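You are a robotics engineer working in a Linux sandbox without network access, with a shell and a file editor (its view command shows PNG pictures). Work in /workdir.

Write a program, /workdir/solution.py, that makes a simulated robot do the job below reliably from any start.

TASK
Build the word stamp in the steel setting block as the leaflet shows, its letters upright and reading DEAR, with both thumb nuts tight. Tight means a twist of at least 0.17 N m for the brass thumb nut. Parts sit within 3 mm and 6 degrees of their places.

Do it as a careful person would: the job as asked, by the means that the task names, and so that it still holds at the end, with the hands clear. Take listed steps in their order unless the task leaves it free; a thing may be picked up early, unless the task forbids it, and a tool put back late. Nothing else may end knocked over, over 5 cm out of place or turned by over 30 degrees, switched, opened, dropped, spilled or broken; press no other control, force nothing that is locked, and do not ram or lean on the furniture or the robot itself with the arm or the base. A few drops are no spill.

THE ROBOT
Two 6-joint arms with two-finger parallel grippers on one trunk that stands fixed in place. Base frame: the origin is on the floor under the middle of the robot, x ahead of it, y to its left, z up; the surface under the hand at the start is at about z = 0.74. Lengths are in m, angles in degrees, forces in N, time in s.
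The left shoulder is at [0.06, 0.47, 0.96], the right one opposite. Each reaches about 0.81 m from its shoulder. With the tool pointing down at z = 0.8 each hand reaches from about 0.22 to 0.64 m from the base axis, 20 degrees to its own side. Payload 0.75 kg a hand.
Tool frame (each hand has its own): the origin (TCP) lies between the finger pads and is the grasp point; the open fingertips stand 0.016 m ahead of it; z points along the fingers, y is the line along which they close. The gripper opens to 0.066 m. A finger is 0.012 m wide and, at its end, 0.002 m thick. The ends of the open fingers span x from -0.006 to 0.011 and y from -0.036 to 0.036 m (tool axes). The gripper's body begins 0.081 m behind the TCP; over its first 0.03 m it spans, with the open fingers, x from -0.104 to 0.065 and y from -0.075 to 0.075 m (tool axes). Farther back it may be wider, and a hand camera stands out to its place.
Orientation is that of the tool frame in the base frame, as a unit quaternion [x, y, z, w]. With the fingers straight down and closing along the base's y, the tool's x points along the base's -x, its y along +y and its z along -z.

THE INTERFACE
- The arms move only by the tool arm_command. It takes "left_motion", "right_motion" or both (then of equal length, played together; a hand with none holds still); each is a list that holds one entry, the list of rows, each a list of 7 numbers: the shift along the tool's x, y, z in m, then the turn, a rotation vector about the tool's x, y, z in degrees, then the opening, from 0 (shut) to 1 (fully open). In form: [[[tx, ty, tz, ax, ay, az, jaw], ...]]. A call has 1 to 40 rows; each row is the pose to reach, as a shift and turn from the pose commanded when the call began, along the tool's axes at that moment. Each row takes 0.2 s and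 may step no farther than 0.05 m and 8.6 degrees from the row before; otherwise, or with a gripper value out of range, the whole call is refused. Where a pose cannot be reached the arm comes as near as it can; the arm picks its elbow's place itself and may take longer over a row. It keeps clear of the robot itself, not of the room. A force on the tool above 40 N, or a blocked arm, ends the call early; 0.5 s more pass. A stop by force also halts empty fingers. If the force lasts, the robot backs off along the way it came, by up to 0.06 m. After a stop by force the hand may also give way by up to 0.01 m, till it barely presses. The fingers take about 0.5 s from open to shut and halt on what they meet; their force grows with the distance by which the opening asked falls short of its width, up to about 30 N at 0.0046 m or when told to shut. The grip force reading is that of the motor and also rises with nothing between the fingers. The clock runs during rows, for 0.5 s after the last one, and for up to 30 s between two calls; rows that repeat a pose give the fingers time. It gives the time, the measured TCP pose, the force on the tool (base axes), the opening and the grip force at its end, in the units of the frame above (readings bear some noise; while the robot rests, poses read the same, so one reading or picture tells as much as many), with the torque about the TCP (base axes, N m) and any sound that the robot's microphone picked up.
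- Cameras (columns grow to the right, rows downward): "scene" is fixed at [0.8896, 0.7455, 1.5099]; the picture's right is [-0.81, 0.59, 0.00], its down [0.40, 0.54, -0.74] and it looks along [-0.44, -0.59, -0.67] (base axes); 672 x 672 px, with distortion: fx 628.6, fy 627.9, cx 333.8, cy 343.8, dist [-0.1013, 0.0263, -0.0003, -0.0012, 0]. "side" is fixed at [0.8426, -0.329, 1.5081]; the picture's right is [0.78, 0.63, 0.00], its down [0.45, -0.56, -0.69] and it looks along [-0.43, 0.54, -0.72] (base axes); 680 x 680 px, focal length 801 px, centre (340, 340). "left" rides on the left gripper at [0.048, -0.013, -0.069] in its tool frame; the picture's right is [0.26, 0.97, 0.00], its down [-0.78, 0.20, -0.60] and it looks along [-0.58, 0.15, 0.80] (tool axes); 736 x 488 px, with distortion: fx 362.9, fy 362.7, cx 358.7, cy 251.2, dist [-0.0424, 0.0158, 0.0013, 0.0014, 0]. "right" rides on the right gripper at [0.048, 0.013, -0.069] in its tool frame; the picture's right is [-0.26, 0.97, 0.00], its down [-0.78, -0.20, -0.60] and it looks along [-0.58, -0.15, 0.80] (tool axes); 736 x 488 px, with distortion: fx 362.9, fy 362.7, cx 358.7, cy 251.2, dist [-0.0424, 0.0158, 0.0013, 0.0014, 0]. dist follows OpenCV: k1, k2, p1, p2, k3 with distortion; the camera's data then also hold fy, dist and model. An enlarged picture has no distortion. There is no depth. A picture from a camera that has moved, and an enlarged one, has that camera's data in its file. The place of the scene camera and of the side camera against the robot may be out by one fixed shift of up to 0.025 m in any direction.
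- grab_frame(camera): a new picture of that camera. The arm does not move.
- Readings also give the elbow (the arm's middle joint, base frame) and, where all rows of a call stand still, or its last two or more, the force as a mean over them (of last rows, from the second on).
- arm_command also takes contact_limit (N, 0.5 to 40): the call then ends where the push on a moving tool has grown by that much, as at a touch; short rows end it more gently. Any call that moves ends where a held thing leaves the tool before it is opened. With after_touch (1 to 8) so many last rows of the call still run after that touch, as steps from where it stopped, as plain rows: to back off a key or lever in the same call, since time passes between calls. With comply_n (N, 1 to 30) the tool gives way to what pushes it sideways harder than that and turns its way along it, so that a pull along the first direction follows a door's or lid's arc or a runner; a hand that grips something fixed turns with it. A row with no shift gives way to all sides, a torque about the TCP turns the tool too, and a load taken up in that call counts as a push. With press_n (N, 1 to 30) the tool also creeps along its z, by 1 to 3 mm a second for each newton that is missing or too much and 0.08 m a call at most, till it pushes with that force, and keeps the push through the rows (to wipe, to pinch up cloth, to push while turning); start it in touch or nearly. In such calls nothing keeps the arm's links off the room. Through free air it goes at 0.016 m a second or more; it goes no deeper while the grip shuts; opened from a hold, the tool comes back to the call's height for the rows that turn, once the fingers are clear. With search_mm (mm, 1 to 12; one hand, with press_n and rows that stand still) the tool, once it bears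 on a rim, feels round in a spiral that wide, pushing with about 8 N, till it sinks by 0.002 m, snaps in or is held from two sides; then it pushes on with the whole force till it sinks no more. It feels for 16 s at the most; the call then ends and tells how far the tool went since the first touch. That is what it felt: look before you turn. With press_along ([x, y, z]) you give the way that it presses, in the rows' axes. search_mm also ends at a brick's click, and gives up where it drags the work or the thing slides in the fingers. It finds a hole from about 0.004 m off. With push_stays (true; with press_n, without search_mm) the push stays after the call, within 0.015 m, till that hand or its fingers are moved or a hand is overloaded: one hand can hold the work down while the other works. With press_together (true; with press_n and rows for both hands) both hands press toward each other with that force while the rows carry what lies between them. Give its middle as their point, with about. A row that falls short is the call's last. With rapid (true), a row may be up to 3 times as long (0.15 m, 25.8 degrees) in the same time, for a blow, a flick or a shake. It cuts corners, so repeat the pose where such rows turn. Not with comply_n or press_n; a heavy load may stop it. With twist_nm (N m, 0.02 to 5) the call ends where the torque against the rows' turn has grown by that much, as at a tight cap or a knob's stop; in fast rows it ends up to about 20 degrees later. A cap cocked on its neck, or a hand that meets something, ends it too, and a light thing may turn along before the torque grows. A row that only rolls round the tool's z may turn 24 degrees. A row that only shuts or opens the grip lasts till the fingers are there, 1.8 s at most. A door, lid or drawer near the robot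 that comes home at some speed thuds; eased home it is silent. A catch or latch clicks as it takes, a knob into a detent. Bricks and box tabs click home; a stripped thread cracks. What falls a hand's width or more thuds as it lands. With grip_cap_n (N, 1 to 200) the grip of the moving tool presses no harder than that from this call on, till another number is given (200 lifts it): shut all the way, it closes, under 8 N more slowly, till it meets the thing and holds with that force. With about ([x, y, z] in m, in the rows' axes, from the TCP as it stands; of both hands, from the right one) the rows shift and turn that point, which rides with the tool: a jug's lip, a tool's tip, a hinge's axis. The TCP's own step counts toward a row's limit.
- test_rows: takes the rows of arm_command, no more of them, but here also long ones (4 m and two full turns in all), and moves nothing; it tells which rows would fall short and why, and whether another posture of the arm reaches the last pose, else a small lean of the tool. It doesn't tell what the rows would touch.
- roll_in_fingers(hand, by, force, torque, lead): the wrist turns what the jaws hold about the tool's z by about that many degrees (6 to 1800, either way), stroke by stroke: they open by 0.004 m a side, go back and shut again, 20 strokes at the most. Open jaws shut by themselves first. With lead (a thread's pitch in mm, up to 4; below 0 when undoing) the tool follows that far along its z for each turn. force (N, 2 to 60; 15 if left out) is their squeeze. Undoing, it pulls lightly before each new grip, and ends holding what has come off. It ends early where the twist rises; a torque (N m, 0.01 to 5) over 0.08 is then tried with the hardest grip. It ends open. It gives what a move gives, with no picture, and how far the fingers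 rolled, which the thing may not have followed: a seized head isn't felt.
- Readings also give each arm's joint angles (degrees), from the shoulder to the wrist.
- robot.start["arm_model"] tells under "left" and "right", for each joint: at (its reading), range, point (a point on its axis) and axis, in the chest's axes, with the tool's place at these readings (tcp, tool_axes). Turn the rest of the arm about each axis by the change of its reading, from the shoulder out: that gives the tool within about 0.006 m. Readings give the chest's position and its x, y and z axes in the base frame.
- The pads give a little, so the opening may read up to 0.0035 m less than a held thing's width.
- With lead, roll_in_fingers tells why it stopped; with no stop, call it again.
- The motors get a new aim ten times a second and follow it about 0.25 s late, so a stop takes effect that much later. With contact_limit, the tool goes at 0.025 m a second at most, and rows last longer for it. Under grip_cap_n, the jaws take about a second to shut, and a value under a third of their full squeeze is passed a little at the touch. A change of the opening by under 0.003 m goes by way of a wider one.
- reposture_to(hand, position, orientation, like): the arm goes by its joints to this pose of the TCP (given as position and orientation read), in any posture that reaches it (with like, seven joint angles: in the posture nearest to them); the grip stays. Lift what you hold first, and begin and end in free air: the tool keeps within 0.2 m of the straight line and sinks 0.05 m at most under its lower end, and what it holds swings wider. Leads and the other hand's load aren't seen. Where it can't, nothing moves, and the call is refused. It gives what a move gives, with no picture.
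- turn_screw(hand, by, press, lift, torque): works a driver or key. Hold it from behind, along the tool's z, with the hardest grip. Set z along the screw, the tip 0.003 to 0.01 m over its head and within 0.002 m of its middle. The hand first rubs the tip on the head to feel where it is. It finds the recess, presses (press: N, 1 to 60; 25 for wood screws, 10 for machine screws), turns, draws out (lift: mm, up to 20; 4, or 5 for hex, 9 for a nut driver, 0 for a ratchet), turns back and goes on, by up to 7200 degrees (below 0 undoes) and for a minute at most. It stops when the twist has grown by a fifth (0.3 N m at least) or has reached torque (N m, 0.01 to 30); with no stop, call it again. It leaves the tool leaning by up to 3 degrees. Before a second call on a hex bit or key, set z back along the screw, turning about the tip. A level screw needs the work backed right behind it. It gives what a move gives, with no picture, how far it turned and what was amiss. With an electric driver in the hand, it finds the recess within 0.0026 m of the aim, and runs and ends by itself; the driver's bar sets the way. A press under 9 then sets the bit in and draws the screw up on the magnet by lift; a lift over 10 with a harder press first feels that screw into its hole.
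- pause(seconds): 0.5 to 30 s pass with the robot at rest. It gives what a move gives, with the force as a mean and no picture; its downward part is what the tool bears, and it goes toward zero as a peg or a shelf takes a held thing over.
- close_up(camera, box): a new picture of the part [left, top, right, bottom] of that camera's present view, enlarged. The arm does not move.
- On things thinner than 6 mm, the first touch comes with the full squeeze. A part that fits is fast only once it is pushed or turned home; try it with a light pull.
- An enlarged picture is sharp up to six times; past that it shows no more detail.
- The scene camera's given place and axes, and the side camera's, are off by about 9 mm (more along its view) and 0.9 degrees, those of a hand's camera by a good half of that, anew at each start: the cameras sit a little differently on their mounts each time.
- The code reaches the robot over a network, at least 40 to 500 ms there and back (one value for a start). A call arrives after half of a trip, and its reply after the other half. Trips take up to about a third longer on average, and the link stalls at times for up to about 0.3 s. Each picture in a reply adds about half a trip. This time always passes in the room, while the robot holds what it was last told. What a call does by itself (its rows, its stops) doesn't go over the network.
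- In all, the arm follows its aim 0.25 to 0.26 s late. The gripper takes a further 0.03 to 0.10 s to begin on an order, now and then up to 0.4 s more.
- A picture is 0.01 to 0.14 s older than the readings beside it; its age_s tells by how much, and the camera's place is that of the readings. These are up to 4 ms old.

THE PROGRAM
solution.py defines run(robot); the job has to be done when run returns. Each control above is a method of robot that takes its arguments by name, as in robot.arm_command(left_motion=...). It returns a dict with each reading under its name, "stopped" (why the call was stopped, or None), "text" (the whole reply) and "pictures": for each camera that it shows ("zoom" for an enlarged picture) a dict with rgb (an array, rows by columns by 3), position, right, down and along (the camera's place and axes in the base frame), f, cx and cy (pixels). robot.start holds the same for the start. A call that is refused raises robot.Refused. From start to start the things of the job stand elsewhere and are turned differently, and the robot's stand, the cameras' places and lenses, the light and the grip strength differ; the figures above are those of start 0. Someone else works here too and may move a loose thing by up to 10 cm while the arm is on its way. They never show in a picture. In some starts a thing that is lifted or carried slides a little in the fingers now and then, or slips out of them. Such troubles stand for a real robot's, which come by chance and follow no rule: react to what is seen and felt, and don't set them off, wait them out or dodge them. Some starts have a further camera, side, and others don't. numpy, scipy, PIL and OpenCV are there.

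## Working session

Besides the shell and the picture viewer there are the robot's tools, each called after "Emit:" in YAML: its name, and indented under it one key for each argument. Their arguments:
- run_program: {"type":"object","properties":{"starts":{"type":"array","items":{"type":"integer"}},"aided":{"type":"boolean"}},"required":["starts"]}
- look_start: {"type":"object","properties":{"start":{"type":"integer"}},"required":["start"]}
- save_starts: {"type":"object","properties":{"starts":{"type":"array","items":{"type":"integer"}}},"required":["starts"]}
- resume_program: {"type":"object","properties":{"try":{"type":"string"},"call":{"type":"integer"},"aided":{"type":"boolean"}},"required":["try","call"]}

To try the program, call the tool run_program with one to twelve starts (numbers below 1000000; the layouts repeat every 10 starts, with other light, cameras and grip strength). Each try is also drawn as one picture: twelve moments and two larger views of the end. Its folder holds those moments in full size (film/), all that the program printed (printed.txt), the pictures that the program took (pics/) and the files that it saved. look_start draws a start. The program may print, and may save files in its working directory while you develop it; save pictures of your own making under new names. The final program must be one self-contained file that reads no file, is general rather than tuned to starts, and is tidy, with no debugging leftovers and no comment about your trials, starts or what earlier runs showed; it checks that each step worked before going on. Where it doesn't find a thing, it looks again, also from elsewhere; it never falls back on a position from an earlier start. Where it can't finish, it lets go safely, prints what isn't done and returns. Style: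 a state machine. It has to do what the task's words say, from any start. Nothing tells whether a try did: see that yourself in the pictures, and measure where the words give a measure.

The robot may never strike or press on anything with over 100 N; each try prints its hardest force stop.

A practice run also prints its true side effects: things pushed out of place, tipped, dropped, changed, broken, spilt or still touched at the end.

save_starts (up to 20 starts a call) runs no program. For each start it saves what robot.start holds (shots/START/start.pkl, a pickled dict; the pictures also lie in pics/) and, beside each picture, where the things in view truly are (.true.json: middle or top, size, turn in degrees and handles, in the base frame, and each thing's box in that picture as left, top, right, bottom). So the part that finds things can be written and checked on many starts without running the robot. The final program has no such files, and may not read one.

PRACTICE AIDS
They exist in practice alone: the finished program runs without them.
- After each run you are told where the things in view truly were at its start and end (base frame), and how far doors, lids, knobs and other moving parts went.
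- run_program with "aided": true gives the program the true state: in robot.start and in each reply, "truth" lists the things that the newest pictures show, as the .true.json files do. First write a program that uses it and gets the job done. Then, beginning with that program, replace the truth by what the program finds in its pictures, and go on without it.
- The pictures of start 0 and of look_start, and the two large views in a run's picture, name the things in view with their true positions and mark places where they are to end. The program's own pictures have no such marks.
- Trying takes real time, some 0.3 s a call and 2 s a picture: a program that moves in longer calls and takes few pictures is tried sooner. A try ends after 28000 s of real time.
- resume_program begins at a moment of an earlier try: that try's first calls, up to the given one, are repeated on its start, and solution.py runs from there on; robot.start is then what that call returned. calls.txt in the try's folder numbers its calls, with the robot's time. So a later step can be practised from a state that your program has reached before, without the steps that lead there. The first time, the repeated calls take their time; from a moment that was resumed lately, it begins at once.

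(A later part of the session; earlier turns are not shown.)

```bash
cd /workdir; cat tools/tq.py; python tools/tq.py runs/042_start* 2>&1 | cut -c1-260
```

```text
"""tq.py runs: torque sequences of the stepwise turning"""
import sys,re
for run in sys.argv[1:]:
    print(run); out=''; q=None; w=''
    for l in open(run+'/log.txt'):
        m=re.match(r'\s+#(\d+).* w (\S+) g (\S+)',l)
        if m: w=m[2]; g=m[3]; n=m[1]
        m=re.match(r'== SCREW (\w+) nut',l)
        if m: out+='\n  %s #%s'%(m[1],n)
        m=re.match(r'\s+roll(\*?) q5 (\S+) twist (\S+) T (\S+).*astray \[(.*?)\]',l)
        if m:
            if m[1] and q is not None:
                d=abs(float(m[2])-q); a=[float(v) for v in m[5].split()]
                if d<30: out+=' %s%.0f'%('' if d<9 else '>',float(m[4])*100)
                else: out+=' <%.0f:%.0f>'%(d,float(m[4])*100)
                last=a
            q=float(m[2])
        m=re.match(r'\s+wound h (\S+)',l)
        if m: out+=' |h%.1f'%float(m[1])
        if 'tightened to' in l: out+='  = '+l.strip()[13:]+' g'+g+' astray %s'%last
        if l.startswith('!!') and out: out+=' '+l.strip()[11:40]
    print(out[1:])
runs/042_start134
  first #358 |h6.0 <310:9> |h5.2 <310:1> |h4.5 <310:4> |h3.1 <310:1> |h2.1 <310:10> |h1.2 <173:8> <90:-1>
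  second #457 |h6.3 <179:3> |h5.9 <179:6> |h5.5 <179:5> |h5.1 <180:4> |h4.6 <179:2> |h4.1 <179:5> |h3.7 <180:1> |h1.6 <180:7> |h1.3 <180:3> |h2.5 <167:0> |h1.8 -0 3 >4 >0 >-1 >5 >5 >5 >5 >2 >6 3 |h1.3 1 4 >6 >1 >4 >3 >10 >3 >2 >10 13 10 16  = 0.14 loose 360 g2
  first #566 |h1.0 3 10 >4 >2 >7 >-0 >3 >4 >0 >4 >5 >6 >9 >19 11 13 25 27 27 26 27 20  = 0.27 loose 222 g29 astray [1.2, -0.0, -0.5]
  second #606 the setting block is not wher
  second #614 |h-0.5 10 32  = 0.27 loose 6 g28 astray [1.6, 1.3, -1.8]
runs/042_start135
  first #288 |h6.8 <320:6> the fingers do not come to re
  first #320 |h5.0 <319:10> |h4.2 <320:4> |h3.3 <319:5> |h2.5 <320:8> |h1.6 <202:2> <108:1>
  second #425 |h5.8 <310:6> |h5.0 <310:1> the fingers do not come to re
  second #465 |h4.1 <310:4> |h3.2 <310:1> the fingers do not come to re
  second #502 the fingers do not come to re
  second #527 the fingers do not come to re
  second #552 |h2.7 <319:5> the fingers do not come to re
  second #586 |h1.8 <183:4> |h1.2 -0 1 >3 >4 >0 >4 >4 >3 >1 >1 >7 >1 >1 >2 >2 >5 >2 >3 >5 >11 |h0.5 17  = 0.14 loose 336 g24 astray [0.4, -1.1, 2.6]
  first #640 the fingers do not come to re
runs/042_start136
  first #312 |h6.5 <330:6> |h5.7 <329:8> |h4.8 <330:3> |h3.9 <330:4> |h2.9 <330:4> |h1.8 <173:2> <142:8>
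  second #421 |h6.2 <310:2> |h5.3 <311:7> |h4.3 <310:9> |h3.5 <310:4> |h2.5 <310:3> |h1.8 <102:10> the fingers do not come to re
  second #477 |h1.7 2 7 >3 >3 >2 >1 >-1 >3 >-1 >-0 >1 >3 >-1 >0 >7 >6 >19  = 0.14 loose 264 g24 astray [-1.1, -1.0, 1.3]
  first #513 |h1.3 7 2 >2 >6 >6 >4 >1 >2 >5 >6 >3 >-0 >2 >5 >10 >8 >6 >14 9 13 |h0.5 5 11 16 14 17 21 25 25 27  = 0.27 loose 306 g25 astray [0.7, 0.8, 2.1]
  second #572 |h1.1 16 15 16 30  = 0.27 loose 0 g25 astray [-0.3, 1.0, 0.5]
runs/042_start137
  first #386 |h6.6 <319:2> |h5.9 <320:3> the fingers do not come to re
  first #418 the fingers do not come to re
  first #441 |h5.3 <320:4> |h4.5 <320:2> the fingers do not come to re
  first #475 |h2.5 <320:0> |h2.4 <273:5> <273:4>
  second #539 |h6.3 <310:8> |h5.5 <309:3> |h3.0 <310:6> |h3.3 <310:4> |h2.3 <310:4> |h1.3 <64:6> |h1.1 1 3 >3 >4 >5 >3 >3 >1 >4 >5 >-2 >4 >3 >3 >1 >7 >-0 >3 2 |h0.5 5 4 >4 >8 >16  = 0.14 loose 366 g32 astray [-1.8, -0.5, -0.7]
  first #619 |h1.7 1 1 >5 >3 >4 >6 >3 >2 >6 >4 >7 >2 >6 >5 >4 >8 >15 8 10 11 12 16 18 18 |h1.1 11 5 18 24 22 27  = 0.27 loose 300 g31 astray [0.8, 0.6, 0.4]
  second #671 |h0.8 26 27  = 0.27 loose 0 g31 astray [-0.0, -0.5, -2.7]
runs/042_start138
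  first #387 |h6.5 <320:3> |h5.7 <320:5> the fingers do not come to re
  first #427 |h5.3 <319:4> |h4.4 <320:1> |h3.5 <319:6> |h2.6 <252:2> <65:8>
  second #505 |h5.3 <320:6> |h4.6 <320:9> |h3.8 <320:10> |h2.9 <320:4> |h1.9 <263:2> |h1.3 2 9 >8 >2 >1 >6 >7 >2 >0 >3 >3 >1 >1 >2 >10 11 13 20  = 0.14 loose 258 g30 astray [2.1, -1.8, -0.5]
  first #579 |h1.8 4 4 >2 >5 >6 >7 >3 >4 >1 >4 >2 >6 >-1 >-1 >4 >6 >10 >11 12 11 13 10 |h0.9 6 14 7 12 14 17 17 14 20 18 21 23 15 10 26 26 23  = 0.27 loose 366 g30 astray [1.8, 0.1, 1.1]
  second #648 |h0.6 14 5 11 33  = 0.27 loose 12 g30 astray [0.7, 1.2, 0.7]
runs/042_start139
  first #363 |h7.8 <319:3> |h7.0 <320:7> |h6.2 <320:8> |h5.2 <320:6> |h4.1 <320:4> the fingers do not come to re
  first #426 the fingers do not come to re
  first #453 |h3.3 <320:6> 4
  second #530 |h6.0 <310:8> |h5.1 <310:3> |h4.6 <310:7> |h4.0 <310:4> |h3.3 <310:4> |h2.6 <115:6> the fingers do not come to re
  second #601 |h2.2 9 6 >4 >8 >4 >8 >2 >0 >2 >-0 >-0 >5 >-2 >6 >4 >3 >4 >2 |h1.4 4 10 >9 >4 >4 >7 >15  = 0.14 loose 384 g24 astray [1.4, -0.4, 1.0]
  first #647 |h2.1 8 5 >10 >12 11 15 8 15 13 15 14 21 15 21 24 17 20 18 21 24 28  = 0.27 loose 72 g24 astray [-0.5, -1.7, 0.4]
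  second #687 |h1.1 9 27  = 0.27 loose 6 g24 astray [1.3, 2.0, 0.3]
runs/042_start140
  first #427 |h5.7 <310:4> |h4.8 <310:4> |h3.0 <309:2> |h2.2 <310:5> |h1.6 <310:4> |h1.0 <194:2> <119:7>
  second #537 |h6.5 <149:3> |h6.1 <149:10> |h5.7 <149:5> |h5.2 <150:5> |h4.6 <149:3> |h4.2 <150:9> |h3.7 <149:6> |h3.2 <149:5> |h2.8 <149:8> |h2.3 <150:-0> |h1.8 <149:6> |h1.4 <150:8> |h0.9 2 2 >8 >2 >3 >5 >8 >4 >7 >5 |h0.5 3 4 >2 >2 >10 -1 4 >9 >3 >5 >9 |h0.0
  first #662 |h1.1 9 6 >13 12 11 12 2 3 >6 >5 >16 20 18 18 20 2 4 >24 27  = 0.27 loose 108 g25 astray [-0.8, -0.1, -3.5]
  second #711 |h-0.1 27  = 0.27 loose 0 g26 astray [1.3, -0.1, 0.4]
runs/042_start141
  first #351 |h6.8 <319:2> |h6.0 <319:4> |h4.9 <319:1> |h4.0 <320:2> |h3.4 <320:3> |h2.8 <245:4> <70:2> the hand was pushed off the s
  second #453 the fingers do not come to re <112:-2>
  second #523 |h6.6 <319:2> |h5.6 <320:5> |h4.7 <319:1> |h3.7 <319:8> |h2.5 <319:7> |h2.0 <185:4> |h1.6 5 3 >2 >9 >4 >1 >9 >10 >7 >2 >-2 >1 >1 >0 >9 >19  = 0.14 loose 246 g32 astray [-0.5, -1.2, -2.3]
  first #599 |h2.0 5 5 >5 >4 >4 >3 >4 >8 >1 >4 >5 >5 >6 >6 >6 >3 >6 >9 >6 12 |h1.3 7 4 >14 10 17 14 12 16 14 17 16 24 31  = 0.27 loose 366 g32 astray [-1.0, -0.3, 0.5]
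  second #653 |h1.3 30  = 0.27 loose 0 g32 astray [0.1, 1.5, -1.6]
runs/042_start142
  first #374 |h6.4 <320:3> |h5.5 <319:7> |h4.6 <320:1> |h3.6 <320:4> |h2.7 <320:4> |h1.8 <272:3> <50:3>
  second #499 |h7.0 <320:3> |h6.2 <319:6> |h5.4 <319:2> |h4.9 <319:4> |h4.1 <319:5> |h3.0 <273:3> |h2.1 0 5 >4 >1 >4 >3 >4 >6 >8 >1 >3 >1 >7 >3 >8 >6 >1 >5 >5 1 the fingers do not come to re
  second #605 the fingers do not come to re
  second #637 |h1.4 4 6 >3 >4 >5 >10 >26  = 0.14 loose 84 g32 astray [0.5, -1.6, 0.6]
  first #673 the fingers do not come to re
  first #698 |h1.3 4 5 >2 >7 >8 >3 >3 >5 >7 >3 >8 >9 >10 14 9 10 14 16 16 19 19 24 28  = 0.27 loose 234 g32 astray [-2.6, 0.5, 2.0]
  second #744 |h1.3 21 37  = 0.27 loose 0 g32 astray [1.8, 1.0, -1.9]
runs/042_start143
  first #339 |h6.8 <320:2> |h5.8 <320:3> |h4.7 <319:7> |h3.8 <320:7> |h2.9 <320:7> |h2.0 <274:9> <280:2>
  second #441 |h6.2 <179:7> |h5.9 <179:4> |h5.4 <179:4> |h4.8 <179:8> |h4.3 <180:6> |h3.8 <179:1> |h3.3 <179:3> |h2.9 <179:4> |h2.4 <179:3> |h1.9 <179:8> |h1.4 <77:5> |h1.3 3 3 >6 >4 >4 >6 >2 >6 >4 >4 >5 |h0.9 4 2 >8 >2 >8 >24  = 0.14 loose 240 g33 astray [2.0
  first #537 |h2.2 7 4 >6 >6 >6 >0 >7 >4 >3 >5 >4 >2 >4 >4 >5 >7 >6 >4 >15 10 |h1.4 11 15 16 19 7 15 18 25 30  = 0.27 loose 318 g33 astray [0.0, -0.6, -2.2]
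  second #586 |h1.1 28  = 0.27 loose 0 g33 astray [-0.4, -0.1, -1.1]
runs/042_start144
  first #334 |h6.1 <319:4> |h5.1 <319:6> |h4.2 <320:2> |h3.2 <320:4> |h2.3 <319:5> |h1.4 <125:2> <42:2>
  second #435 |h6.4 <179:6> |h6.1 <179:7> |h5.7 <179:4> |h5.3 <179:4> |h4.9 <179:2> |h4.3 <179:6> |h3.8 <179:3> |h3.1 <179:7> |h2.7 <179:7> |h2.2 <165:4> |h1.8 2 3 >1 >6 >8 >3 >5 >5 >1 >6 >5 |h1.3 2 4 >-0 >3 >0 >7 >7 >4 >4 >8 >5 |h0.8 12 5 11 17  = 0.14 loose 
  first #553 |h1.3 3 -1 >4 >5 >4 >2 >3 >6 >7 >9 >12 8 9 |h0.8 7 8 >6 >19 13 22 23 24 24 28  = 0.27 loose 222 g32 astray [1.0, 0.0, -0.2]
  second #598 |h0.9 29  = 0.27 loose 0 g33 astray [0.6, 0.2, -0.5]
runs/042_start145
  first #279 |h6.3 <320:3> |h4.1 <320:-1> |h3.3 <320:4> |h2.4 <319:3> |h1.5 <320:1> |h0.7 <82:5> <242:11>
  second #398 |h5.2 <45:-3> |h5.5 <49:-5> the fingers do not come to re
  second #440 |h5.3 <34:-4> the fingers do not come to re
  second #471 |h5.5 <310:2> |h4.6 <310:1> |h3.8 <311:4> |h2.9 <310:2> |h1.4 <234:2> |h0.7 -1 -1 >3 >3 >4 >4 >2 >6 >-0 >4 >2 >4 >4 >7 >8 >6 >17  = 0.14 loose 264 g33 astray [-0.5, -0.5, -0.6]
  first #534 the fingers do not come to re
  first #557 |h1.9 7 8 >6 >5 >1 >2 >1 >-2 >5 >6 >3 >4 >4 >3 >6 >5 >5 >13 13 11 12 18 22 |h0.9 25 23 24 18 11 13 28  = 0.27 loose 330 g32 astray [-0.5, -1.7, -1.2]
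  second #613 |h0.6 14 5 20 32  = 0.27 loose 12 g33 astray [-1.9, -0.8, 1.7]
```

```bash
cd /workdir; for s in 135 136 137 138 139 141 142 145; do echo "=== $s"; grep -n -B22 "TROUBLE the fingers do not come" runs/042_start$s/log.txt | grep -E "roll|TROUBLE|sight" | cut -c1-190 | tail -32; done | head -150
```

```text
=== 135
1310-      roll q5 163 twist -0.048 T -0.030 Fz 0 h 2.46 lvl 2.5 astray [0.5 0.3 3. ] lag [-0.64 -0.61] bias [ 0.09 -0.06 -0.06  0.03  0.04] 
1313-     sight second nut ok 0.84,0.79/1.00 moved [-0.07 -0.05  0.14  0.15 -0.1  -0.  ]
1315:!! TROUBLE the fingers do not come to rest round the second nut
1363-      roll q5 154 twist -0.012 T 0.037 Fz 0 h 2.43 lvl 2.4 astray [-0.4  0.9  3.4] lag [-0.68 -0.58] bias [-0.09 -0.14 -0.07  0.04  0.17] 
1366-     sight second nut ok 0.84,0.83/1.00 moved [-0.04 -0.13  0.31  0.29 -0.17 -0.  ]
1369-      roll q5 154 twist -0.046 T -0.042 Fz 0 h 2.48 lvl 2.5 astray [0.1 0.1 3.4] lag [-0.65 -0.63] bias [-0.08 -0.14 -0.12  0.01  0.11] 
1372-     sight second nut ok 0.78,0.75/1.00 moved [-0.17 -0.08  0.14  0.28 -0.17 -0.  ]
1375-      roll q5 154 twist -0.006 T 0.035 Fz -0 h 2.50 lvl 2.5 astray [0.3 1.  3.8] lag [-0.65 -0.66] bias [-0.05 -0.14 -0.17  0.06  0.04] 
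1377-      roll q5 154 twist -0.048 T -0.031 Fz -0 h 2.50 lvl 2.5 astray [-2.7  1.3  1.2] lag [-0.69 -0.27] bias [-0.03 -0.14  0.01  0.    0.12] 
1380-     sight handle NO 0.69,0.27/0.52 moved [-0.43 -0.11 -0.07 -0.04 -0.1   0.02]
1381-     sight second nut ok 0.75,0.72/1.00 moved [-0.12 -0.06  0.02  0.24 -0.12 -0.  ]
1383:!! TROUBLE the fingers do not come to rest round the second nut
1451-      roll q5 163 twist -0.044 T -0.033 Fz 1 h 1.96 lvl 2.0 astray [0.3 0.1 3.4] lag [-0.58 -0.61] bias [ 0.04 -0.18 -0.11 -0.14  0.08] 
1453-     sight handle NO 0.64,0.25/0.53 moved [-0.19  0.87  0.31 -0.29 -0.03  0.06]
1454-     sight second nut ok 0.89,0.86/1.00 moved [-0.41  0.22  0.28  0.07 -0.1  -0.  ]
1457-      roll q5 163 twist -0.060 T -0.032 Fz 1 h 2.06 lvl 2.1 astray [-1.3  1.3  3.9] lag [-0.54 -0.61] bias [ 0.06 -0.18 -0.14 -0.09  0.16] 
1459-      roll q5 163 twist -0.023 T -0.035 Fz 0 h 2.06 lvl 2.1 astray [-2.5  1.5  1.4] lag [-0.61 -0.15] bias [ 0.08 -0.18  0.08 -0.05  0.13] 
1462-     sight second nut ok 0.91,0.89/1.00 moved [ 0.03 -0.22 -0.26  0.24 -0.1  -0.01]
1465-      roll q5 163 twist -0.071 T -0.049 Fz 0 h 1.98 lvl 2.0 astray [0.2 0.1 3.5] lag [-0.68 -0.57] bias [ 0.11 -0.18 -0.02 -0.13  0.1 ] 
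1468-     sight second nut ok 0.93,0.92/1.00 moved [-0.05 -0.24 -0.25  0.22 -0.08 -0.01]
1471-      roll q5 163 twist -0.032 T 0.000 Fz -0 h 1.92 lvl 1.9 astray [-0.   0.6  3.5] lag [-0.8  -0.55] bias [ 0.1  -0.18 -0.06 -0.07  0.05] 
1472:!! TROUBLE the fingers do not come to rest round the second nut
1629-      roll q5 163 twist -0.024 T -0.027 Fz -1 h 2.09 lvl 2.1 astray [-2.   0.3  1.2] lag [-0.96 -0.15] bias [-0.07 -0.02  0.1   0.01 -0.09] 
1631-     sight first nut ok 0.65,0.61/1.00 moved [-0.48  0.25  0.11  0.08 -0.2  -0.01]
1634-      roll q5 163 twist -0.022 T -0.045 Fz 0 h 1.98 lvl 2.0 astray [-0.4  1.3  6.2] lag [-0.83 -0.55] bias [-0.06 -0.02 -0.    0.07 -0.07] 
1636-      roll q5 163 twist 0.012 T -0.001 Fz -0 h 1.98 lvl 2.0 astray [-1.1  1.1 -0.7] lag [-0.96 -0.36] bias [-0.04 -0.02  0.04  0.07  0.08] 
1638-     sight first nut ok 0.65,0.64/1.00 moved [-0.35  0.14  0.17  0.16 -0.06 -0.  ]
1641-      roll q5 162 twist -0.056 T -0.029 Fz -0 h 1.93 lvl 1.9 astray [0.  0.8 5.9] lag [-0.93 -0.63] bias [-0.02 -0.02 -0.07  0.06  0.05] 
1643-      roll q5 163 twist -0.025 T -0.007 Fz 1 h 1.93 lvl 1.9 astray [ 0.   1.  -0.4] lag [-1.03 -0.43] bias [-0.02 -0.02 -0.02  0.1   0.06] 
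1645-     sight first nut ok 0.68,0.68/1.00 moved [-0.3   0.09  0.11  0.16 -0.05 -0.  ]
1648-      roll q5 163 twist -0.029 T -0.035 Fz 1 h 1.89 lvl 1.9 astray [-2.   1.6  7.3] lag [-0.91 -0.47] bias [ 0.01 -0.02 -0.02  0.05  0.13] 
1649:!! TROUBLE the fingers do not come to rest round the first nut
=== 136
1086-     sight second nut ok 0.89,0.82/1.00 moved [ 0.19  0.11 -0.04 -0.05  0.01  0.  ]
1089-      roll q5 155 twist -0.056 T -0.043 Fz 0 h 1.60 lvl 1.6 astray [-0.1 -0.3 -3.4] lag [-0.84 -0.33] bias [ 0.06 -0.07  0.12  0.13  0.31] 
1091-     sight second nut ok 0.89,0.85/1.00 moved [-0.09  0.16 -0.16 -0.06 -0.06  0.  ]
1094-      roll q5 156 twist -0.010 T 0.001 Fz -0 h 1.58 lvl 1.6 astray [ 2.3 -0.7 -3.2] lag [-0.87 -0.3 ] bias [ 0.11 -0.07  0.13  0.11  0.07] 
1096-     sight second nut ok 0.84,0.78/1.00 moved [-0.11  0.47 -0.02 -0.1   0.02  0.01]
1099-      roll q5 156 twist -0.031 T -0.034 Fz -0 h 1.58 lvl 1.6 astray [ 0.  -0.8 -3.1] lag [-0.85 -0.38] bias [ 0.11 -0.07  0.1   0.07  0.14] 
1101-     sight second nut ok 0.89,0.82/1.00 moved [ 0.09  0.23 -0.01 -0.11 -0.01  0.  ]
1104-      roll q5 156 twist -0.039 T -0.041 Fz 1 h 1.57 lvl 1.6 astray [ 1.2 -1.  -2.8] lag [-0.89 -0.28] bias [ 0.09 -0.07  0.14  0.11 -0.02] 
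1106-     sight second nut ok 0.87,0.84/1.00 moved [ 0.22  0.2   0.01 -0.09 -0.03  0.  ]
1108:!! TROUBLE the fingers do not come to rest round the second nut
=== 137
964-      roll q5 160 twist -0.009 T 0.028 Fz -1 h 5.03 lvl 5.0 astray [ 0.5  0.  -1.4] lag [-1.17 -0.44] bias [-0.07  0.05  0.12  0.12  0.06] 
966-     sight first nut ok 0.92,0.89/1.00 moved [ 0.05 -0.08  0.22  0.31 -0.1  -0.01]
969-      roll q5 160 twist -0.030 T 0.030 Fz 0 h 5.13 lvl 5.1 astray [ 3.4  0.6 -6.8] lag [-1.15 -0.59] bias [ 0.04  0.05 -0.01  0.09  0.03] 
971-      roll q5 160 twist -0.021 T -0.011 Fz -0 h 5.13 lvl 5.1 astray [-0.   0.9 -0.6] lag [-1.24 -0.38] bias [0.11 0.05 0.03 0.03 0.07] 
973-     sight first nut ok 0.90,0.87/1.00 moved [-0.01 -0.05  0.18  0.24 -0.11 -0.  ]
976-      roll q5 160 twist -0.001 T -0.011 Fz -0 h 5.17 lvl 5.2 astray [ 1.1 -0.1 -5.9] lag [-1.28 -0.28] bias [0.11 0.05 0.1  0.07 0.06] 
978-      roll q5 160 twist -0.014 T -0.001 Fz -0 h 5.17 lvl 5.2 astray [ 1.4 -0.5 -0.1] lag [-1.23 -0.45] bias [ 0.12  0.05  0.05  0.06 -0.08] 
980-     sight first nut ok 0.97,0.96/1.00 moved [-0.01 -0.02  0.15  0.27 -0.13 -0.  ]
983-      roll q5 160 twist -0.032 T 0.010 Fz -1 h 5.21 lvl 5.2 astray [ 0.4 -0.9 -5.8] lag [-1.24 -0.36] bias [ 0.12  0.05  0.07 -0.    0.  ] 
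984:!! TROUBLE the fingers do not come to rest round the first nut
1017-      roll q5 160 twist -0.037 T 0.011 Fz 0 h 5.06 lvl 5.1 astray [ 1.1 -2.9 -1.6] lag [-1.56 -0.72] bias [-0.08 -0.07  0.04  0.06  0.13] 
1019-     sight first nut ok 0.95,0.93/1.00 moved [ 0.11 -0.04  0.36  0.61 -0.44 -0.01]
1022-      roll q5 160 twist 0.010 T 0.008 Fz -1 h 5.29 lvl 5.3 astray [ 1.1 -1.2 -6.7] lag [-1.63 -0.49] bias [-0.1  -0.07  0.    0.05  0.23] 
1024-      roll q5 160 twist -0.019 T 0.008 Fz -2 h 5.29 lvl 5.3 astray [ 3.9  0.5 -2.3] lag [-1.62 -0.87] bias [ 0.01 -0.07 -0.21  0.02  0.09] 
1026-     sight first nut ok 0.97,0.96/1.00 moved [-0.11 -0.08  0.15  0.5  -0.09 -0.  ]
1029-      roll q5 160 twist -0.032 T -0.040 Fz -1 h 5.32 lvl 5.3 astray [ 2.1 -0.2 -5.1] lag [-1.49 -0.47] bias [ 0.05 -0.07 -0.11  0.   -0.08] 
1031-      roll q5 160 twist -0.031 T 0.010 Fz -1 h 5.32 lvl 5.3 astray [ 0.9  0.5 -0.1] lag [-1.4  -0.74] bias [ 0.1  -0.07 -0.2  -0.   -0.06] 
1033-     sight first nut ok 0.91,0.90/1.00 moved [-0.04 -0.06  0.05  0.26 -0.09 -0.  ]
1036-      roll q5 160 twist -0.014 T -0.009 Fz -1 h 5.33 lvl 5.3 astray [ 0.3  0.3 -5. ] lag [-1.38 -0.47] bias [ 0.12 -0.07 -0.11 -0.01  0.01] 
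1037:!! TROUBLE the fingers do not come to rest round the first nut
1092-     sight first nut ok 0.87,0.86/1.00 moved [-0.06 -0.02  0.36  0.25 -0.14 -0.  ]
1095-      roll q5 160 twist -0.040 T -0.019 Fz -0 h 3.76 lvl 3.8 astray [ 2.9  0.9 -5.8] lag [-1.24 -0.33] bias [ 0.04 -0.21  0.09  0.01 -0.06] 
1097-      roll q5 160 twist -0.037 T -0.010 Fz 0 h 3.76 lvl 3.8 astray [ 0.4  1.7 -1.3] lag [-1.26 -0.56] bias [ 0.11 -0.21 -0.01  0.07  0.12] 
1099-     sight first nut ok 0.83,0.83/1.00 moved [-0.06 -0.02  0.19  0.24  0.02 -0.  ]
1102-      roll q5 160 twist -0.031 T -0.011 Fz -0 h 3.79 lvl 3.8 astray [ 0.9 -1.1 -7. ] lag [-1.28 -0.5 ] bias [ 0.08 -0.21 -0.03  0.06  0.22] 
1104-      roll q5 160 twist -0.037 T 0.020 Fz -0 h 3.79 lvl 3.8 astray [ 0.1  0.2 -0.2] lag [-1.21 -0.64] bias [ 0.12 -0.21 -0.11 -0.02  0.31] 
1106-     sight first nut ok 0.91,0.91/1.00 moved [-0.39  0.13 -0.04  0.16 -0.21 -0.  ]
1109-      roll q5 160 twist -0.035 T -0.001 Fz -1 h 3.76 lvl 3.8 astray [ 0.5 -0.1 -2.9] lag [-0.97 -0.25] bias [ 0.14 -0.21  0.04 -0.06  0.16] 
1111-     sight first nut ok 0.92,0.91/1.00 moved [-0.26  0.05  0.23  0.11 -0.1  -0.  ]
1113:!! TROUBLE the fingers do not come to rest round the first nut
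=== 138
984-      roll q5 156 twist -0.033 T -0.020 Fz 0 h 4.86 lvl 4.9 astray [ 0.6 -0.5 -3.5] lag [-0.91 -0.18] bias [ 0.02 -0.19  0.21  0.03 -0.02] 
986-      roll q5 156 twist -0.001 T -0.029 Fz -0 h 4.86 lvl 4.9 astray [ 0.8  0.1 -1.1] lag [-0.91 -0.48] bias [ 0.04 -0.19  0.09  0.05  0.05] 
988-     sight first nut ok 0.92,0.87/1.00 moved [-0.09  0.05 -0.11  0.13 -0.12 -0.  ]
991-      roll q5 156 twist 0.004 T 0.020 Fz -0 h 4.88 lvl 4.9 astray [ 1.3  0.1 -3.4] lag [-0.86 -0.4 ] bias [ 0.06 -0.19  0.07  0.12  0.02] 
993-     sight first nut ok 0.90,0.85/1.00 moved [-0.13  0.07  0.14  0.12 -0.04 -0.  ]
996-      roll q5 156 twist -0.010 T 0.011 Fz 0 h 4.91 lvl 4.9 astray [-0.5 -0.4 -3.3] lag [-0.86 -0.44] bias [ 0.06 -0.19  0.04  0.05  0.18] 
998-     sight first nut ok 0.92,0.87/1.00 moved [-0.1   0.08  0.12  0.11 -0.11 -0.  ]
1001-      roll q5 156 twist -0.013 T -0.060 Fz -1 h 4.95 lvl 5.0 astray [ 0.8  0.1 -3.4] lag [-0.95 -0.31] bias [ 0.09 -0.19  0.09  0.07  0.11] 
1003-     sight first nut ok 0.94,0.89/1.00 moved [ 0.   -0.09  0.16  0.2  -0.09  0.  ]
1005:!! TROUBLE the fingers do not come to rest round the first nut
=== 139
996-     sight first nut ok 0.76,0.74/1.00 moved [ 0.18  0.07 -0.12 -0.04  0.08  0.  ]
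999-      roll q5 156 twist -0.021 T -0.010 Fz -0 h 3.36 lvl 3.4 astray [ 0.2 -0.5 -1.4] lag [-1.12 -0.28] bias [-0.   -0.01  0.19  0.08  0.01] 
1001-     sight first nut ok 0.78,0.77/1.00 moved [ 0.19  0.06 -0.2  -0.05  0.04  0.  ]
1004-      roll q5 156 twist -0.034 T -0.058 Fz -1 h 3.34 lvl 3.3 astray [ 0.4 -0.7 -1.2] lag [-1.15 -0.23] bias [-0.02 -0.01  0.21  0.06 -0.03] 
1006-     sight first nut ok 0.78,0.78/0.96 moved [ 0.13  0.   -0.07 -0.04  0.02  0.  ]
1009-      roll q5 156 twist -0.054 T -0.053 Fz 0 h 3.34 lvl 3.3 astray [-0.6 -0.3 -1. ] lag [-1.09 -0.3 ] bias [-0.03 -0.01  0.18  0.01  0.13] 
1011-     sight first nut ok 0.82,0.82/1.00 moved [ 0.08 -0.01 -0.24  0.    0.07  0.  ]
1014-      roll q5 157 twist 0.011 T -0.062 Fz 0 h 3.33 lvl 3.3 astray [ 1.2 -0.3 -0.8] lag [-1.13 -0.22] bias [-0.03 -0.01  0.21  0.05 -0.01] 
1016-     sight first nut ok 0.82,0.81/1.00 moved [ 0.08  0.05  0.03 -0.    0.06  0.  ]
1018:!! TROUBLE the fingers do not come to rest round the first nut
1063-     sight first nut ok 0.82,0.78/0.91 moved [ 0.1  -0.04  0.08  0.03 -0.04  0.  ]
1066-      roll q5 166 twist -0.008 T 0.021 Fz -0 h 3.41 lvl 3.4 astray [-0.8 -0.9  0.6] lag [-1.41 -0.37] bias [ 0.01 -0.14 -0.    0.09  0.02] 
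1068-     sight first nut ok 0.83,0.82/0.87 moved [ 0.02  0.   -0.07 -0.05 -0.07 -0.  ]
1071-      roll q5 166 twist -0.054 T -0.021 Fz -1 h 3.39 lvl 3.4 astray [-2.1 -0.6  1. ] lag [-1.39 -0.21] bias [-0.03 -0.14  0.12  0.03  0.1 ] 
1073-     sight first nut ok 0.82,0.79/0.89 moved [-0.06  0.   -0.13 -0.02 -0.05  0.  ]
1076-      roll q5 166 twist -0.028 T -0.040 Fz -1 h 3.38 lvl 3.4 astray [-0.4 -0.5  0.3] lag [-1.34 -0.28] bias [-0.05 -0.14  0.14 -0.01  0.11] 
1078-     sight first nut ok 0.86,0.85/0.91 moved [ 0.15  0.04  0.06 -0.04  0.01 -0.  ]
1081-      roll q5 166 twist -0.044 T 0.011 Fz -1 h 3.36 lvl 3.4 astray [ 0.1 -1.  -0.7] lag [-1.42 -0.23] bias [-0.07 -0.14  0.18 -0.06  0.07] 
1083-     sight first nut ok 0.85,0.83/0.87 moved [-0.08  0.06 -0.12 -0.01 -0.12 -0.  ]
1085:!! TROUBLE the fingers do not come to rest round the first nut
1411-     sight second nut ok 0.98,0.97/1.00 moved [-0.01 -0.25 -0.32  0.11 -0.14 -0.01]
1414-      roll q5 157 twist 0.013 T 0.001 Fz -0 h 2.03 lvl 2.0 astray [ 0.7  0.4 -1.2] lag [-0.58 -0.52] bias [ 0.06 -0.13 -0.02  0.13  0.01] 
1416-     sight second nut ok 0.96,0.95/1.00 moved [-0.02 -0.23 -0.1   0.07 -0.13 -0.01]
1419-      roll q5 156 twist -0.004 T -0.010 Fz 0 h 2.00 lvl 2.0 astray [-0.7  0.4 -1.2] lag [-0.7  -0.35] bias [ 0.02 -0.13  0.04  0.2  -0.  ] 
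1421-     sight second nut ok 0.98,0.97/1.00 moved [ 0.03 -0.12 -0.17  0.07 -0.08 -0.  ]
1424-      roll q5 156 twist 0.008 T -0.032 Fz 1 h 1.97 lvl 2.0 astray [-0.9  0.3 -1.2] lag [-0.7  -0.32] bias [-0.02 -0.13  0.08  0.28  0.02] 
1426-     sight second nut ok 0.98,0.97/1.00 moved [-0.01 -0.18  0.02  0.07 -0.11 -0.  ]
1429-      roll q5 156 twist -0.044 T -0.011 Fz 0 h 1.97 lvl 2.0 astray [-1.  -0.3 -1.3] lag [-0.75 -0.26] bias [-0.04 -0.13  0.14  0.21  0.02] 
1431-     sight second nut ok 0.96,0.96/1.00 moved [-0.04 -0.14  0.1   0.07 -0.11 -0.  ]
1433:!! TROUBLE the fingers do not come to rest round the second nut
=== 141
1109-     sight second nut NO 0.18,0.13/1.00 moved [ 0.05  0.05 -0.29 -0.12  0.07  0.  ]
1111-      roll q5 161 twist -0.029 T -0.025 Fz -2 h 5.19 lvl 5.2 astray [-0.4  0.9 -1.6] lag [-1.58 -0.02] bias [ 0.08 -0.2   0.23  0.13 -0.1 ] 
1113-     sight second nut NO 0.18,0.13/1.00 moved [ 0.07 -0.08 -0.42 -0.1   0.09 -0.  ]
1115-      roll q5 160 twist -0.058 T -0.006 Fz -2 h 5.19 lvl 5.2 astray [-0.  -0.2 -2.9] lag [-1.55 -0.13] bias [ 0.08 -0.2   0.28  0.11 -0.03] 
1117-     sight second nut NO 0.21,0.15/1.00 moved [-0.02  0.12 -0.67 -0.18  0.08  0.  ]
1119-      roll q5 160 twist -0.050 T -0.004 Fz -1 h 5.19 lvl 5.2 astray [ 0.  -0.9 -3.3] lag [-1.48 -0.23] bias [ 0.04 -0.2   0.25  0.1   0.11] 
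1121-     sight second nut NO 0.13,0.13/1.00 moved [-0.01 -0.1  -0.83  0.02 -0.06 -0.  ]
1123-      roll q5 161 twist -0.010 T -0.016 Fz -1 h 5.19 lvl 5.2 astray [ 1.2 -0.6 -3.4] lag [-1.48 -0.15] bias [ 0.02 -0.2   0.27  0.13  0.04] 
1125-     sight second nut NO 0.13,0.09/1.00 moved [-0.06  0.15 -0.33 -0.18 -0.07  0.  ]
1127-      roll q5 160 twist -0.065 T -0.028 Fz -1 h 5.19 lvl 5.2 astray [ 0.8 -0.9 -3. ] lag [-1.43 -0.06] bias [ 0.02 -0.2   0.33  0.04 -0.04] 
1129-     sight second nut NO 0.18,0.15/1.00 moved [ 0.1  -0.21  0.39  0.28  0.06 -0.  ]
1130:!! TROUBLE the fingers do not come to rest round the second nut
=== 142
1416-     sight frame NO 0.28,0.16/0.40 moved [-0.07 -0.02 -0.02  0.01 -0.03  0.  ]
1417-     sight handle NO 0.21,0.17/0.33 moved [ 0.16  0.05  0.06  0.03  0.06 -0.05]
1418-     sight second nut NO 0.30,0.25/1.00 moved [-0.05  0.04  1.33 -0.09 -0.05 -0.  ]
1420-      roll q5 157 twist -0.017 T -0.024 Fz -1 h 1.27 lvl 1.3 astray [-1.6  0.2  3.9] lag [-0.75 -0.75] bias [-0.   -0.15 -0.25 -0.09  0.18] 
1422-      roll q5 157 twist -0.008 T -0.004 Fz -0 h 1.27 lvl 1.3 astray [0.7 0.2 1.9] lag [-0.66 -0.51] bias [ 0.   -0.15 -0.15 -0.05 -0.  ] 
1424-     sight frame NO 0.22,0.22/0.43 moved [-0.02  0.   -0.01  0.01 -0.01 -0.  ]
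1425-     sight handle NO 0.24,0.17/0.34 moved [ 0.18  0.13  0.21 -0.06  0.11  0.02]
1426-     sight second nut NO 0.29,0.27/1.00 moved [-0.11  0.3  -0.2  -0.1  -0.03 -0.01]
1428-      roll q5 157 twist -0.010 T -0.002 Fz 0 h 1.28 lvl 1.3 astray [0.4 1.1 3.2] lag [-0.79 -0.74] bias [ 0.03 -0.15 -0.22  0.03  0.  ] 
1430-     sight frame NO 0.29,0.11/0.44 moved [ 0.06 -0.08 -0.    0.02  0.01  0.06]
1431-     sight handle NO 0.28,0.28/0.34 moved [ 0.17 -0.02  0.05 -0.05  0.05  0.02]
1432-     sight second nut NO 0.26,0.17/1.00 moved [ 0.09 -0.31  0.6   0.15  0.    0.01]
1433:!! TROUBLE the fingers do not come to rest round the second nut
1495-     sight second nut ok 0.89,0.88/1.00 moved [-0.04 -0.8  -2.2   0.55 -0.01  0.03]
1499-      roll q5 156 twist -0.013 T 0.015 Fz 0 h 0.80 lvl 0.8 astray [-0.1 -0.3  4.8] lag [-0.96 -0.53] bias [ 0.09  0.34 -0.07  0.07  0.18] 
1501-      roll q5 156 twist -0.017 T 0.019 Fz -0 h 0.80 lvl 0.8 astray [ 0.3 -0.5 -1. ] lag [-0.95 -0.69] bias [ 0.09  0.34 -0.16  0.07  0.26] 
1504-     sight second nut ok 0.95,0.94/1.00 moved [-0.14 -0.41  0.38  0.14 -0.12  0.01]
1507-      roll q5 156 twist -0.021 T -0.006 Fz 0 h 0.87 lvl 0.9 astray [-0.   0.2  5. ] lag [-0.92 -0.6 ] bias [ 0.09  0.34 -0.15  0.14  0.15] 
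1509-      roll q5 156 twist -0.030 T -0.044 Fz -0 h 0.87 lvl 0.9 astray [-0.2 -1.4 -0.1] lag [-0.86 -0.69] bias [ 0.06  0.34 -0.2   0.1   0.16] 
```

```bash
cd /workdir; sed -n 985,1090p runs/042_start139/log.txt | cut -c1-200
```

```text
   #409 t1039 l arm_ xyz [451.  110.2 810.4] F [-1.1  2.9  3.3] w 23.5 g 24 
      roll* q5 -163 twist 0.042 T 0.041 Fz 3 h 4.13 lvl 0.9 astray [-1.9  1.9 -2.5] lag [-0.4   0.09] 
   #410 t1041 l arm_ xyz [449.  109.6 809. ] F [-0.4   0.47  2.08] w 32.7 g 0 
   #411 t1046 l arm_ xyz [449.3 111.7 810.9] F [-1.7  3.3 -0.1] w 32.7 g 0 
      roll q5 156 twist -0.017 T -0.009 Fz -0 h 3.24 lvl 3.2 astray [ 1.2 -1.  -1.3] lag [-0.83 -0.19] bias [ 0.02 -0.01  0.23  0.12 -0.08] 
  look v412 left
     sight first nut ok 0.82,0.82/0.89 moved [ 0.2   0.04  0.15 -0.06  0.09  0.  ]
      -> first nut on frame [-54.15  -0.07  40.95   0.39  -0.73  -0.  ] chi 2
   #413 t1050 l arm_ xyz [449.9 111.5 810.9] F [ 0.3 -0.5 -0.2] w 32.7 g 0 
      roll q5 156 twist -0.024 T 0.030 Fz -0 h 3.35 lvl 3.3 astray [ 0.3 -0.4 -1.6] lag [-1.08 -0.25] bias [ 0.02 -0.01  0.21  0.09 -0.05] 
  look v414 left
     sight first nut ok 0.76,0.74/1.00 moved [ 0.18  0.07 -0.12 -0.04  0.08  0.  ]
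      -> first nut on frame [-54.14  -0.06  40.96   0.39  -0.72  -0.  ] chi 1
   #415 t1055 l arm_ xyz [449.7 111.4 811. ] F [ 0.6  0.3 -0.3] w 32.7 g 0 
      roll q5 156 twist -0.021 T -0.010 Fz -0 h 3.36 lvl 3.4 astray [ 0.2 -0.5 -1.4] lag [-1.12 -0.28] bias [-0.   -0.01  0.19  0.08  0.01] 
  look v416 left
     sight first nut ok 0.78,0.77/1.00 moved [ 0.19  0.06 -0.2  -0.05  0.04  0.  ]
      -> first nut on frame [-54.14  -0.05  40.94   0.38  -0.74  -0.  ] chi 1
   #417 t1060 l arm_ xyz [449.5 111.6 811.2] F [-0.8  0.3 -0.9] w 32.7 g 0 
      roll q5 156 twist -0.034 T -0.058 Fz -1 h 3.34 lvl 3.3 astray [ 0.4 -0.7 -1.2] lag [-1.15 -0.23] bias [-0.02 -0.01  0.21  0.06 -0.03] 
  look v418 left
     sight first nut ok 0.78,0.78/0.96 moved [ 0.13  0.   -0.07 -0.04  0.02  0.  ]
      -> first nut on frame [-54.13  -0.05  40.94   0.36  -0.74  -0.  ] chi 1
   #419 t1065 l arm_ xyz [450.1 110.9 811.4] F [-0.1 -0.4  0. ] w 32.7 g 0 
      roll q5 156 twist -0.054 T -0.053 Fz 0 h 3.34 lvl 3.3 astray [-0.6 -0.3 -1. ] lag [-1.09 -0.3 ] bias [-0.03 -0.01  0.18  0.01  0.13] 
  look v420 left
     sight first nut ok 0.82,0.82/1.00 moved [ 0.08 -0.01 -0.24  0.    0.07  0.  ]
      -> first nut on frame [-54.14  -0.04  40.93   0.36  -0.73  -0.  ] chi 1
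   #421 t1070 l arm_ xyz [449.7 112.3 811.4] F [ 1.6 -1.9  0.2] w 32.7 g 0 
      roll q5 157 twist 0.011 T -0.062 Fz 0 h 3.33 lvl 3.3 astray [ 1.2 -0.3 -0.8] lag [-1.13 -0.22] bias [-0.03 -0.01  0.21  0.05 -0.01] 
  look v422 left
     sight first nut ok 0.82,0.81/1.00 moved [ 0.08  0.05  0.03 -0.    0.06  0.  ]
      -> first nut on frame [-54.14  -0.04  40.93   0.36  -0.72  -0.  ] chi 1
!! TROUBLE the fingers do not come to rest round the first nut
>> screw: the fingers do not come to rest round the first nut
== RECOVER first nut at 422 cpu 148
   #423 t1074 l arm_ xyz [449.6 112.4 811.4] F [ 1.12 -1.24 -0.01] w 44.4 g 0 
   #424 t1076 l arm_ xyz [447.9 114.5 855.1] F [ 0.32 -0.13 -2.88] w 44.4 g 0 
   #425 t1078 l arm_ xyz [448.2 114.3 856.5] F [ 2.16 -2.19 -2.06] w 65.8 g 0 
   #426 t1079 l repo xyz [448.5 113.8 856.7] F [ 0.5 -0.5  0.6] w 65.8 g 0 
== SURVEY first nut at 426 cpu 148
== CHOOSE first nut at 426 cpu 148
      sits first nut True frame [-54.14  -0.04  40.93   0.36  -0.72  -0.  ]
  move first nut left hold [ 3.29  1.9  20.77 30.    1.07] -> frame [-54.    0.   37.6   0.    0.    0. ]
== SCREW first nut at 426 cpu 149
   #427 t1084 l arm_ xyz [448.9 112.1 869.3] F [-0.45  0.24 -2.79] w 65.8 g 0 
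  look v428 left
     sight setting block ok 0.97,0.97/0.74 moved [ 0.22 -0.34 -0.3   0.22 -0.28 -0.03]
      -> setting block on table [446.2  171.91  -0.24   0.01   0.05  89.97] chi 19
   #429 t1088 l arm_ xyz [451.  111.8 832.6] F [ 0.93 -1.25  1.6 ] w 36.4 g 0 
  look v430 left
     sight setting block ok 0.81,0.72/0.56 moved [-0.3  -0.23 -0.15  0.07  0.19  0.01]
      -> setting block on table [446.21 171.85  -0.26  -0.01   0.07  89.97] chi 8
   #431 t1092 l arm_ xyz [450.5 111.9 818.4] F [ 1.16 -1.1   1.79] w 36.4 g 0 
      off left [-0.81 -0.96 -6.19] [-0.19  0.2   0.03]
      trim [ 0.39 -0.5  -0.11]
   #432 t1094 l arm_ xyz [451.6 110.2 816.4] F [ 0.8 -0.8  1.1] w 36.4 g 0 
      off left [-1.94  0.72 -4.09] [ 0.48  0.5  -0.23]
      trim [ 0.26  0.23 -0.34]
   #433 t1096 l arm_ xyz [450.3 110.8 815.7] F [-1.8  2.7  1.5] w 36.4 g 0 
      off left [-0.62  0.14 -3.44] [0.33 0.19 0.28]
      off left [-0.62  0.14 -3.44] [0.33 0.19 0.28]
   #434 t1098 l arm_ xyz [450.2 110.9 815.3] F [ 0.91 -0.83  1.1 ] w 36.4 g 0 
      off left [-0.51  0.04 -3.06] [0.28 0.09 0.28]
   #435 t1100 l arm_ xyz [450.1 110.3 814.5] F [ 0.71 -1.19  1.7 ] w 36.4 g 0 
      off left [-0.43  0.62 -2.23] [0.33 0.19 0.28]
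   #436 t1101 l arm_ xyz [447.9 112.9 809.7] F [-3.96  3.84  0.76] w 36.4 g 0 
      off left [ 1.83 -1.97  2.42] [-0.36 -0.6  -0.24]
      sector [ 166.08 -153.92]
   #437 t1103 l arm_ xyz [447.9 112.8 809.7] F [-3.76  3.84  0.47] w 32.6 g 0 
   #438 t1105 l arm_ xyz [447.6 113.1 810.2] F [-1.9  2.2 -1.2] w 32.6 g 0 
      roll q5 166 twist -0.037 T 0.002 Fz -1 h 3.36 lvl 3.4 astray [ 3.1 -0.9 -2.1] lag [-1.5  -0.88] bias [ 0.07 -0.14 -0.18  0.14  0.19] 
  look v439 left
     sight first nut ok 0.88,0.88/0.88 moved [ 0.03  0.1   0.02 -0.08 -0.06 -0.  ]
      -> first nut on frame [-54.02  -0.02  40.99   0.22  -0.28  -0.  ] chi 0
   #440 t1110 l arm_ xyz [449.1 110.8 812.4] F [-2.   0.9 -0.4] w 32.6 g 0 
      roll q5 166 twist -0.035 T -0.008 Fz -0 h 3.39 lvl 3.4 astray [ 0.4 -0.6  0.2] lag [-1.53 -0.44] bias [ 0.05 -0.14 -0.09  0.14  0.04] 
  look v441 left
     sight first nut ok 0.82,0.78/0.91 moved [ 0.1  -0.04  0.08  0.03 -0.04  0.  ]
      -> first nut on frame [-54.02  -0.01  41.01   0.22  -0.34  -0.  ] chi 1
   #442 t1114 l arm_ xyz [449.5 109.8 812.9] F [-1.8  0.2 -0.4] w 32.6 g 0 
      roll q5 166 twist -0.008 T 0.021 Fz -0 h 3.41 lvl 3.4 astray [-0.8 -0.9  0.6] lag [-1.41 -0.37] bias [ 0.01 -0.14 -0.    0.09  0.02] 
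  look v443 left
     sight first nut ok 0.83,0.82/0.87 moved [ 0.02  0.   -0.07 -0.05 -0.07 -0.  ]
      -> first nut on frame [-54.02  -0.02  40.99   0.21  -0.39  -0.  ] chi 0
   #444 t1119 l arm_ xyz [450.4 108.9 813.3] F [ 3.9 -3.3 -0.7] w 32.6 g 0 
      roll q5 166 twist -0.054 T -0.021 Fz -1 h 3.39 lvl 3.4 astray [-2.1 -0.6  1. ] lag [-1.39 -0.21] bias [-0.03 -0.14  0.12  0.03  0.1 ] 
  look v445 left
     sight first nut ok 0.82,0.79/0.89 moved [-0.06  0.   -0.13 -0.02 -0.05  0.  ]
      -> first nut on frame [-54.02  -0.03  40.98   0.21  -0.42  -0.  ] chi 0
   #446 t1124 l arm_ xyz [449.7 110.3 812.5] F [ 0.7 -0.9 -0.6] w 32.6 g 0 
      roll q5 166 twist -0.028 T -0.040 Fz -1 h 3.38 lvl 3.4 astray [-0.4 -0.5  0.3] lag [-1.34 -0.28] bias [-0.05 -0.14  0.14 -0.01  0.11] 
  look v447 left
     sight first nut ok 0.86,0.85/0.91 moved [ 0.15  0.04  0.06 -0.04  0.01 -0.  ]
      -> first nut on frame [-54.02  -0.03  40.96   0.23  -0.46  -0.  ] chi 1
   #448 t1129 l arm_ xyz [449.  110.7 811.6] F [ 0.8 -1.7 -1.4] w 32.6 g 0 
      roll q5 166 twist -0.044 T 0.011 Fz -1 h 3.36 lvl 3.4 astray [ 0.1 -1.  -0.7] lag [-1.42 -0.23] bias [-0.07 -0.14  0.18 -0.06  0.07] 
  look v449 left
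     sight first nut ok 0.85,0.83/0.87 moved [-0.08  0.06 -0.12 -0.01 -0.12 -0.  ]
      -> first nut on frame [-54.02  -0.03  40.95   0.25  -0.53  -0.  ] chi 1
!! TROUBLE the fingers do not come to rest round the first nut
>> screw: the fingers do not come to rest round the first nut
== RECOVER first nut at 449 cpu 160
   #450 t1133 l arm_ xyz [449.  110.8 811.9] F [ 0.73 -0.66 -0.76] w 44.6 g 0 
   #451 t1135 l arm_ xyz [447.4 113.2 857.1] F [ 0.09  0.13 -2.91] w 44.6 g 0 
   #452 t1137 l arm_ xyz [448.  112.8 858.5] F [ 1.61 -1.57 -2.29] w 65.8 g 0 
```

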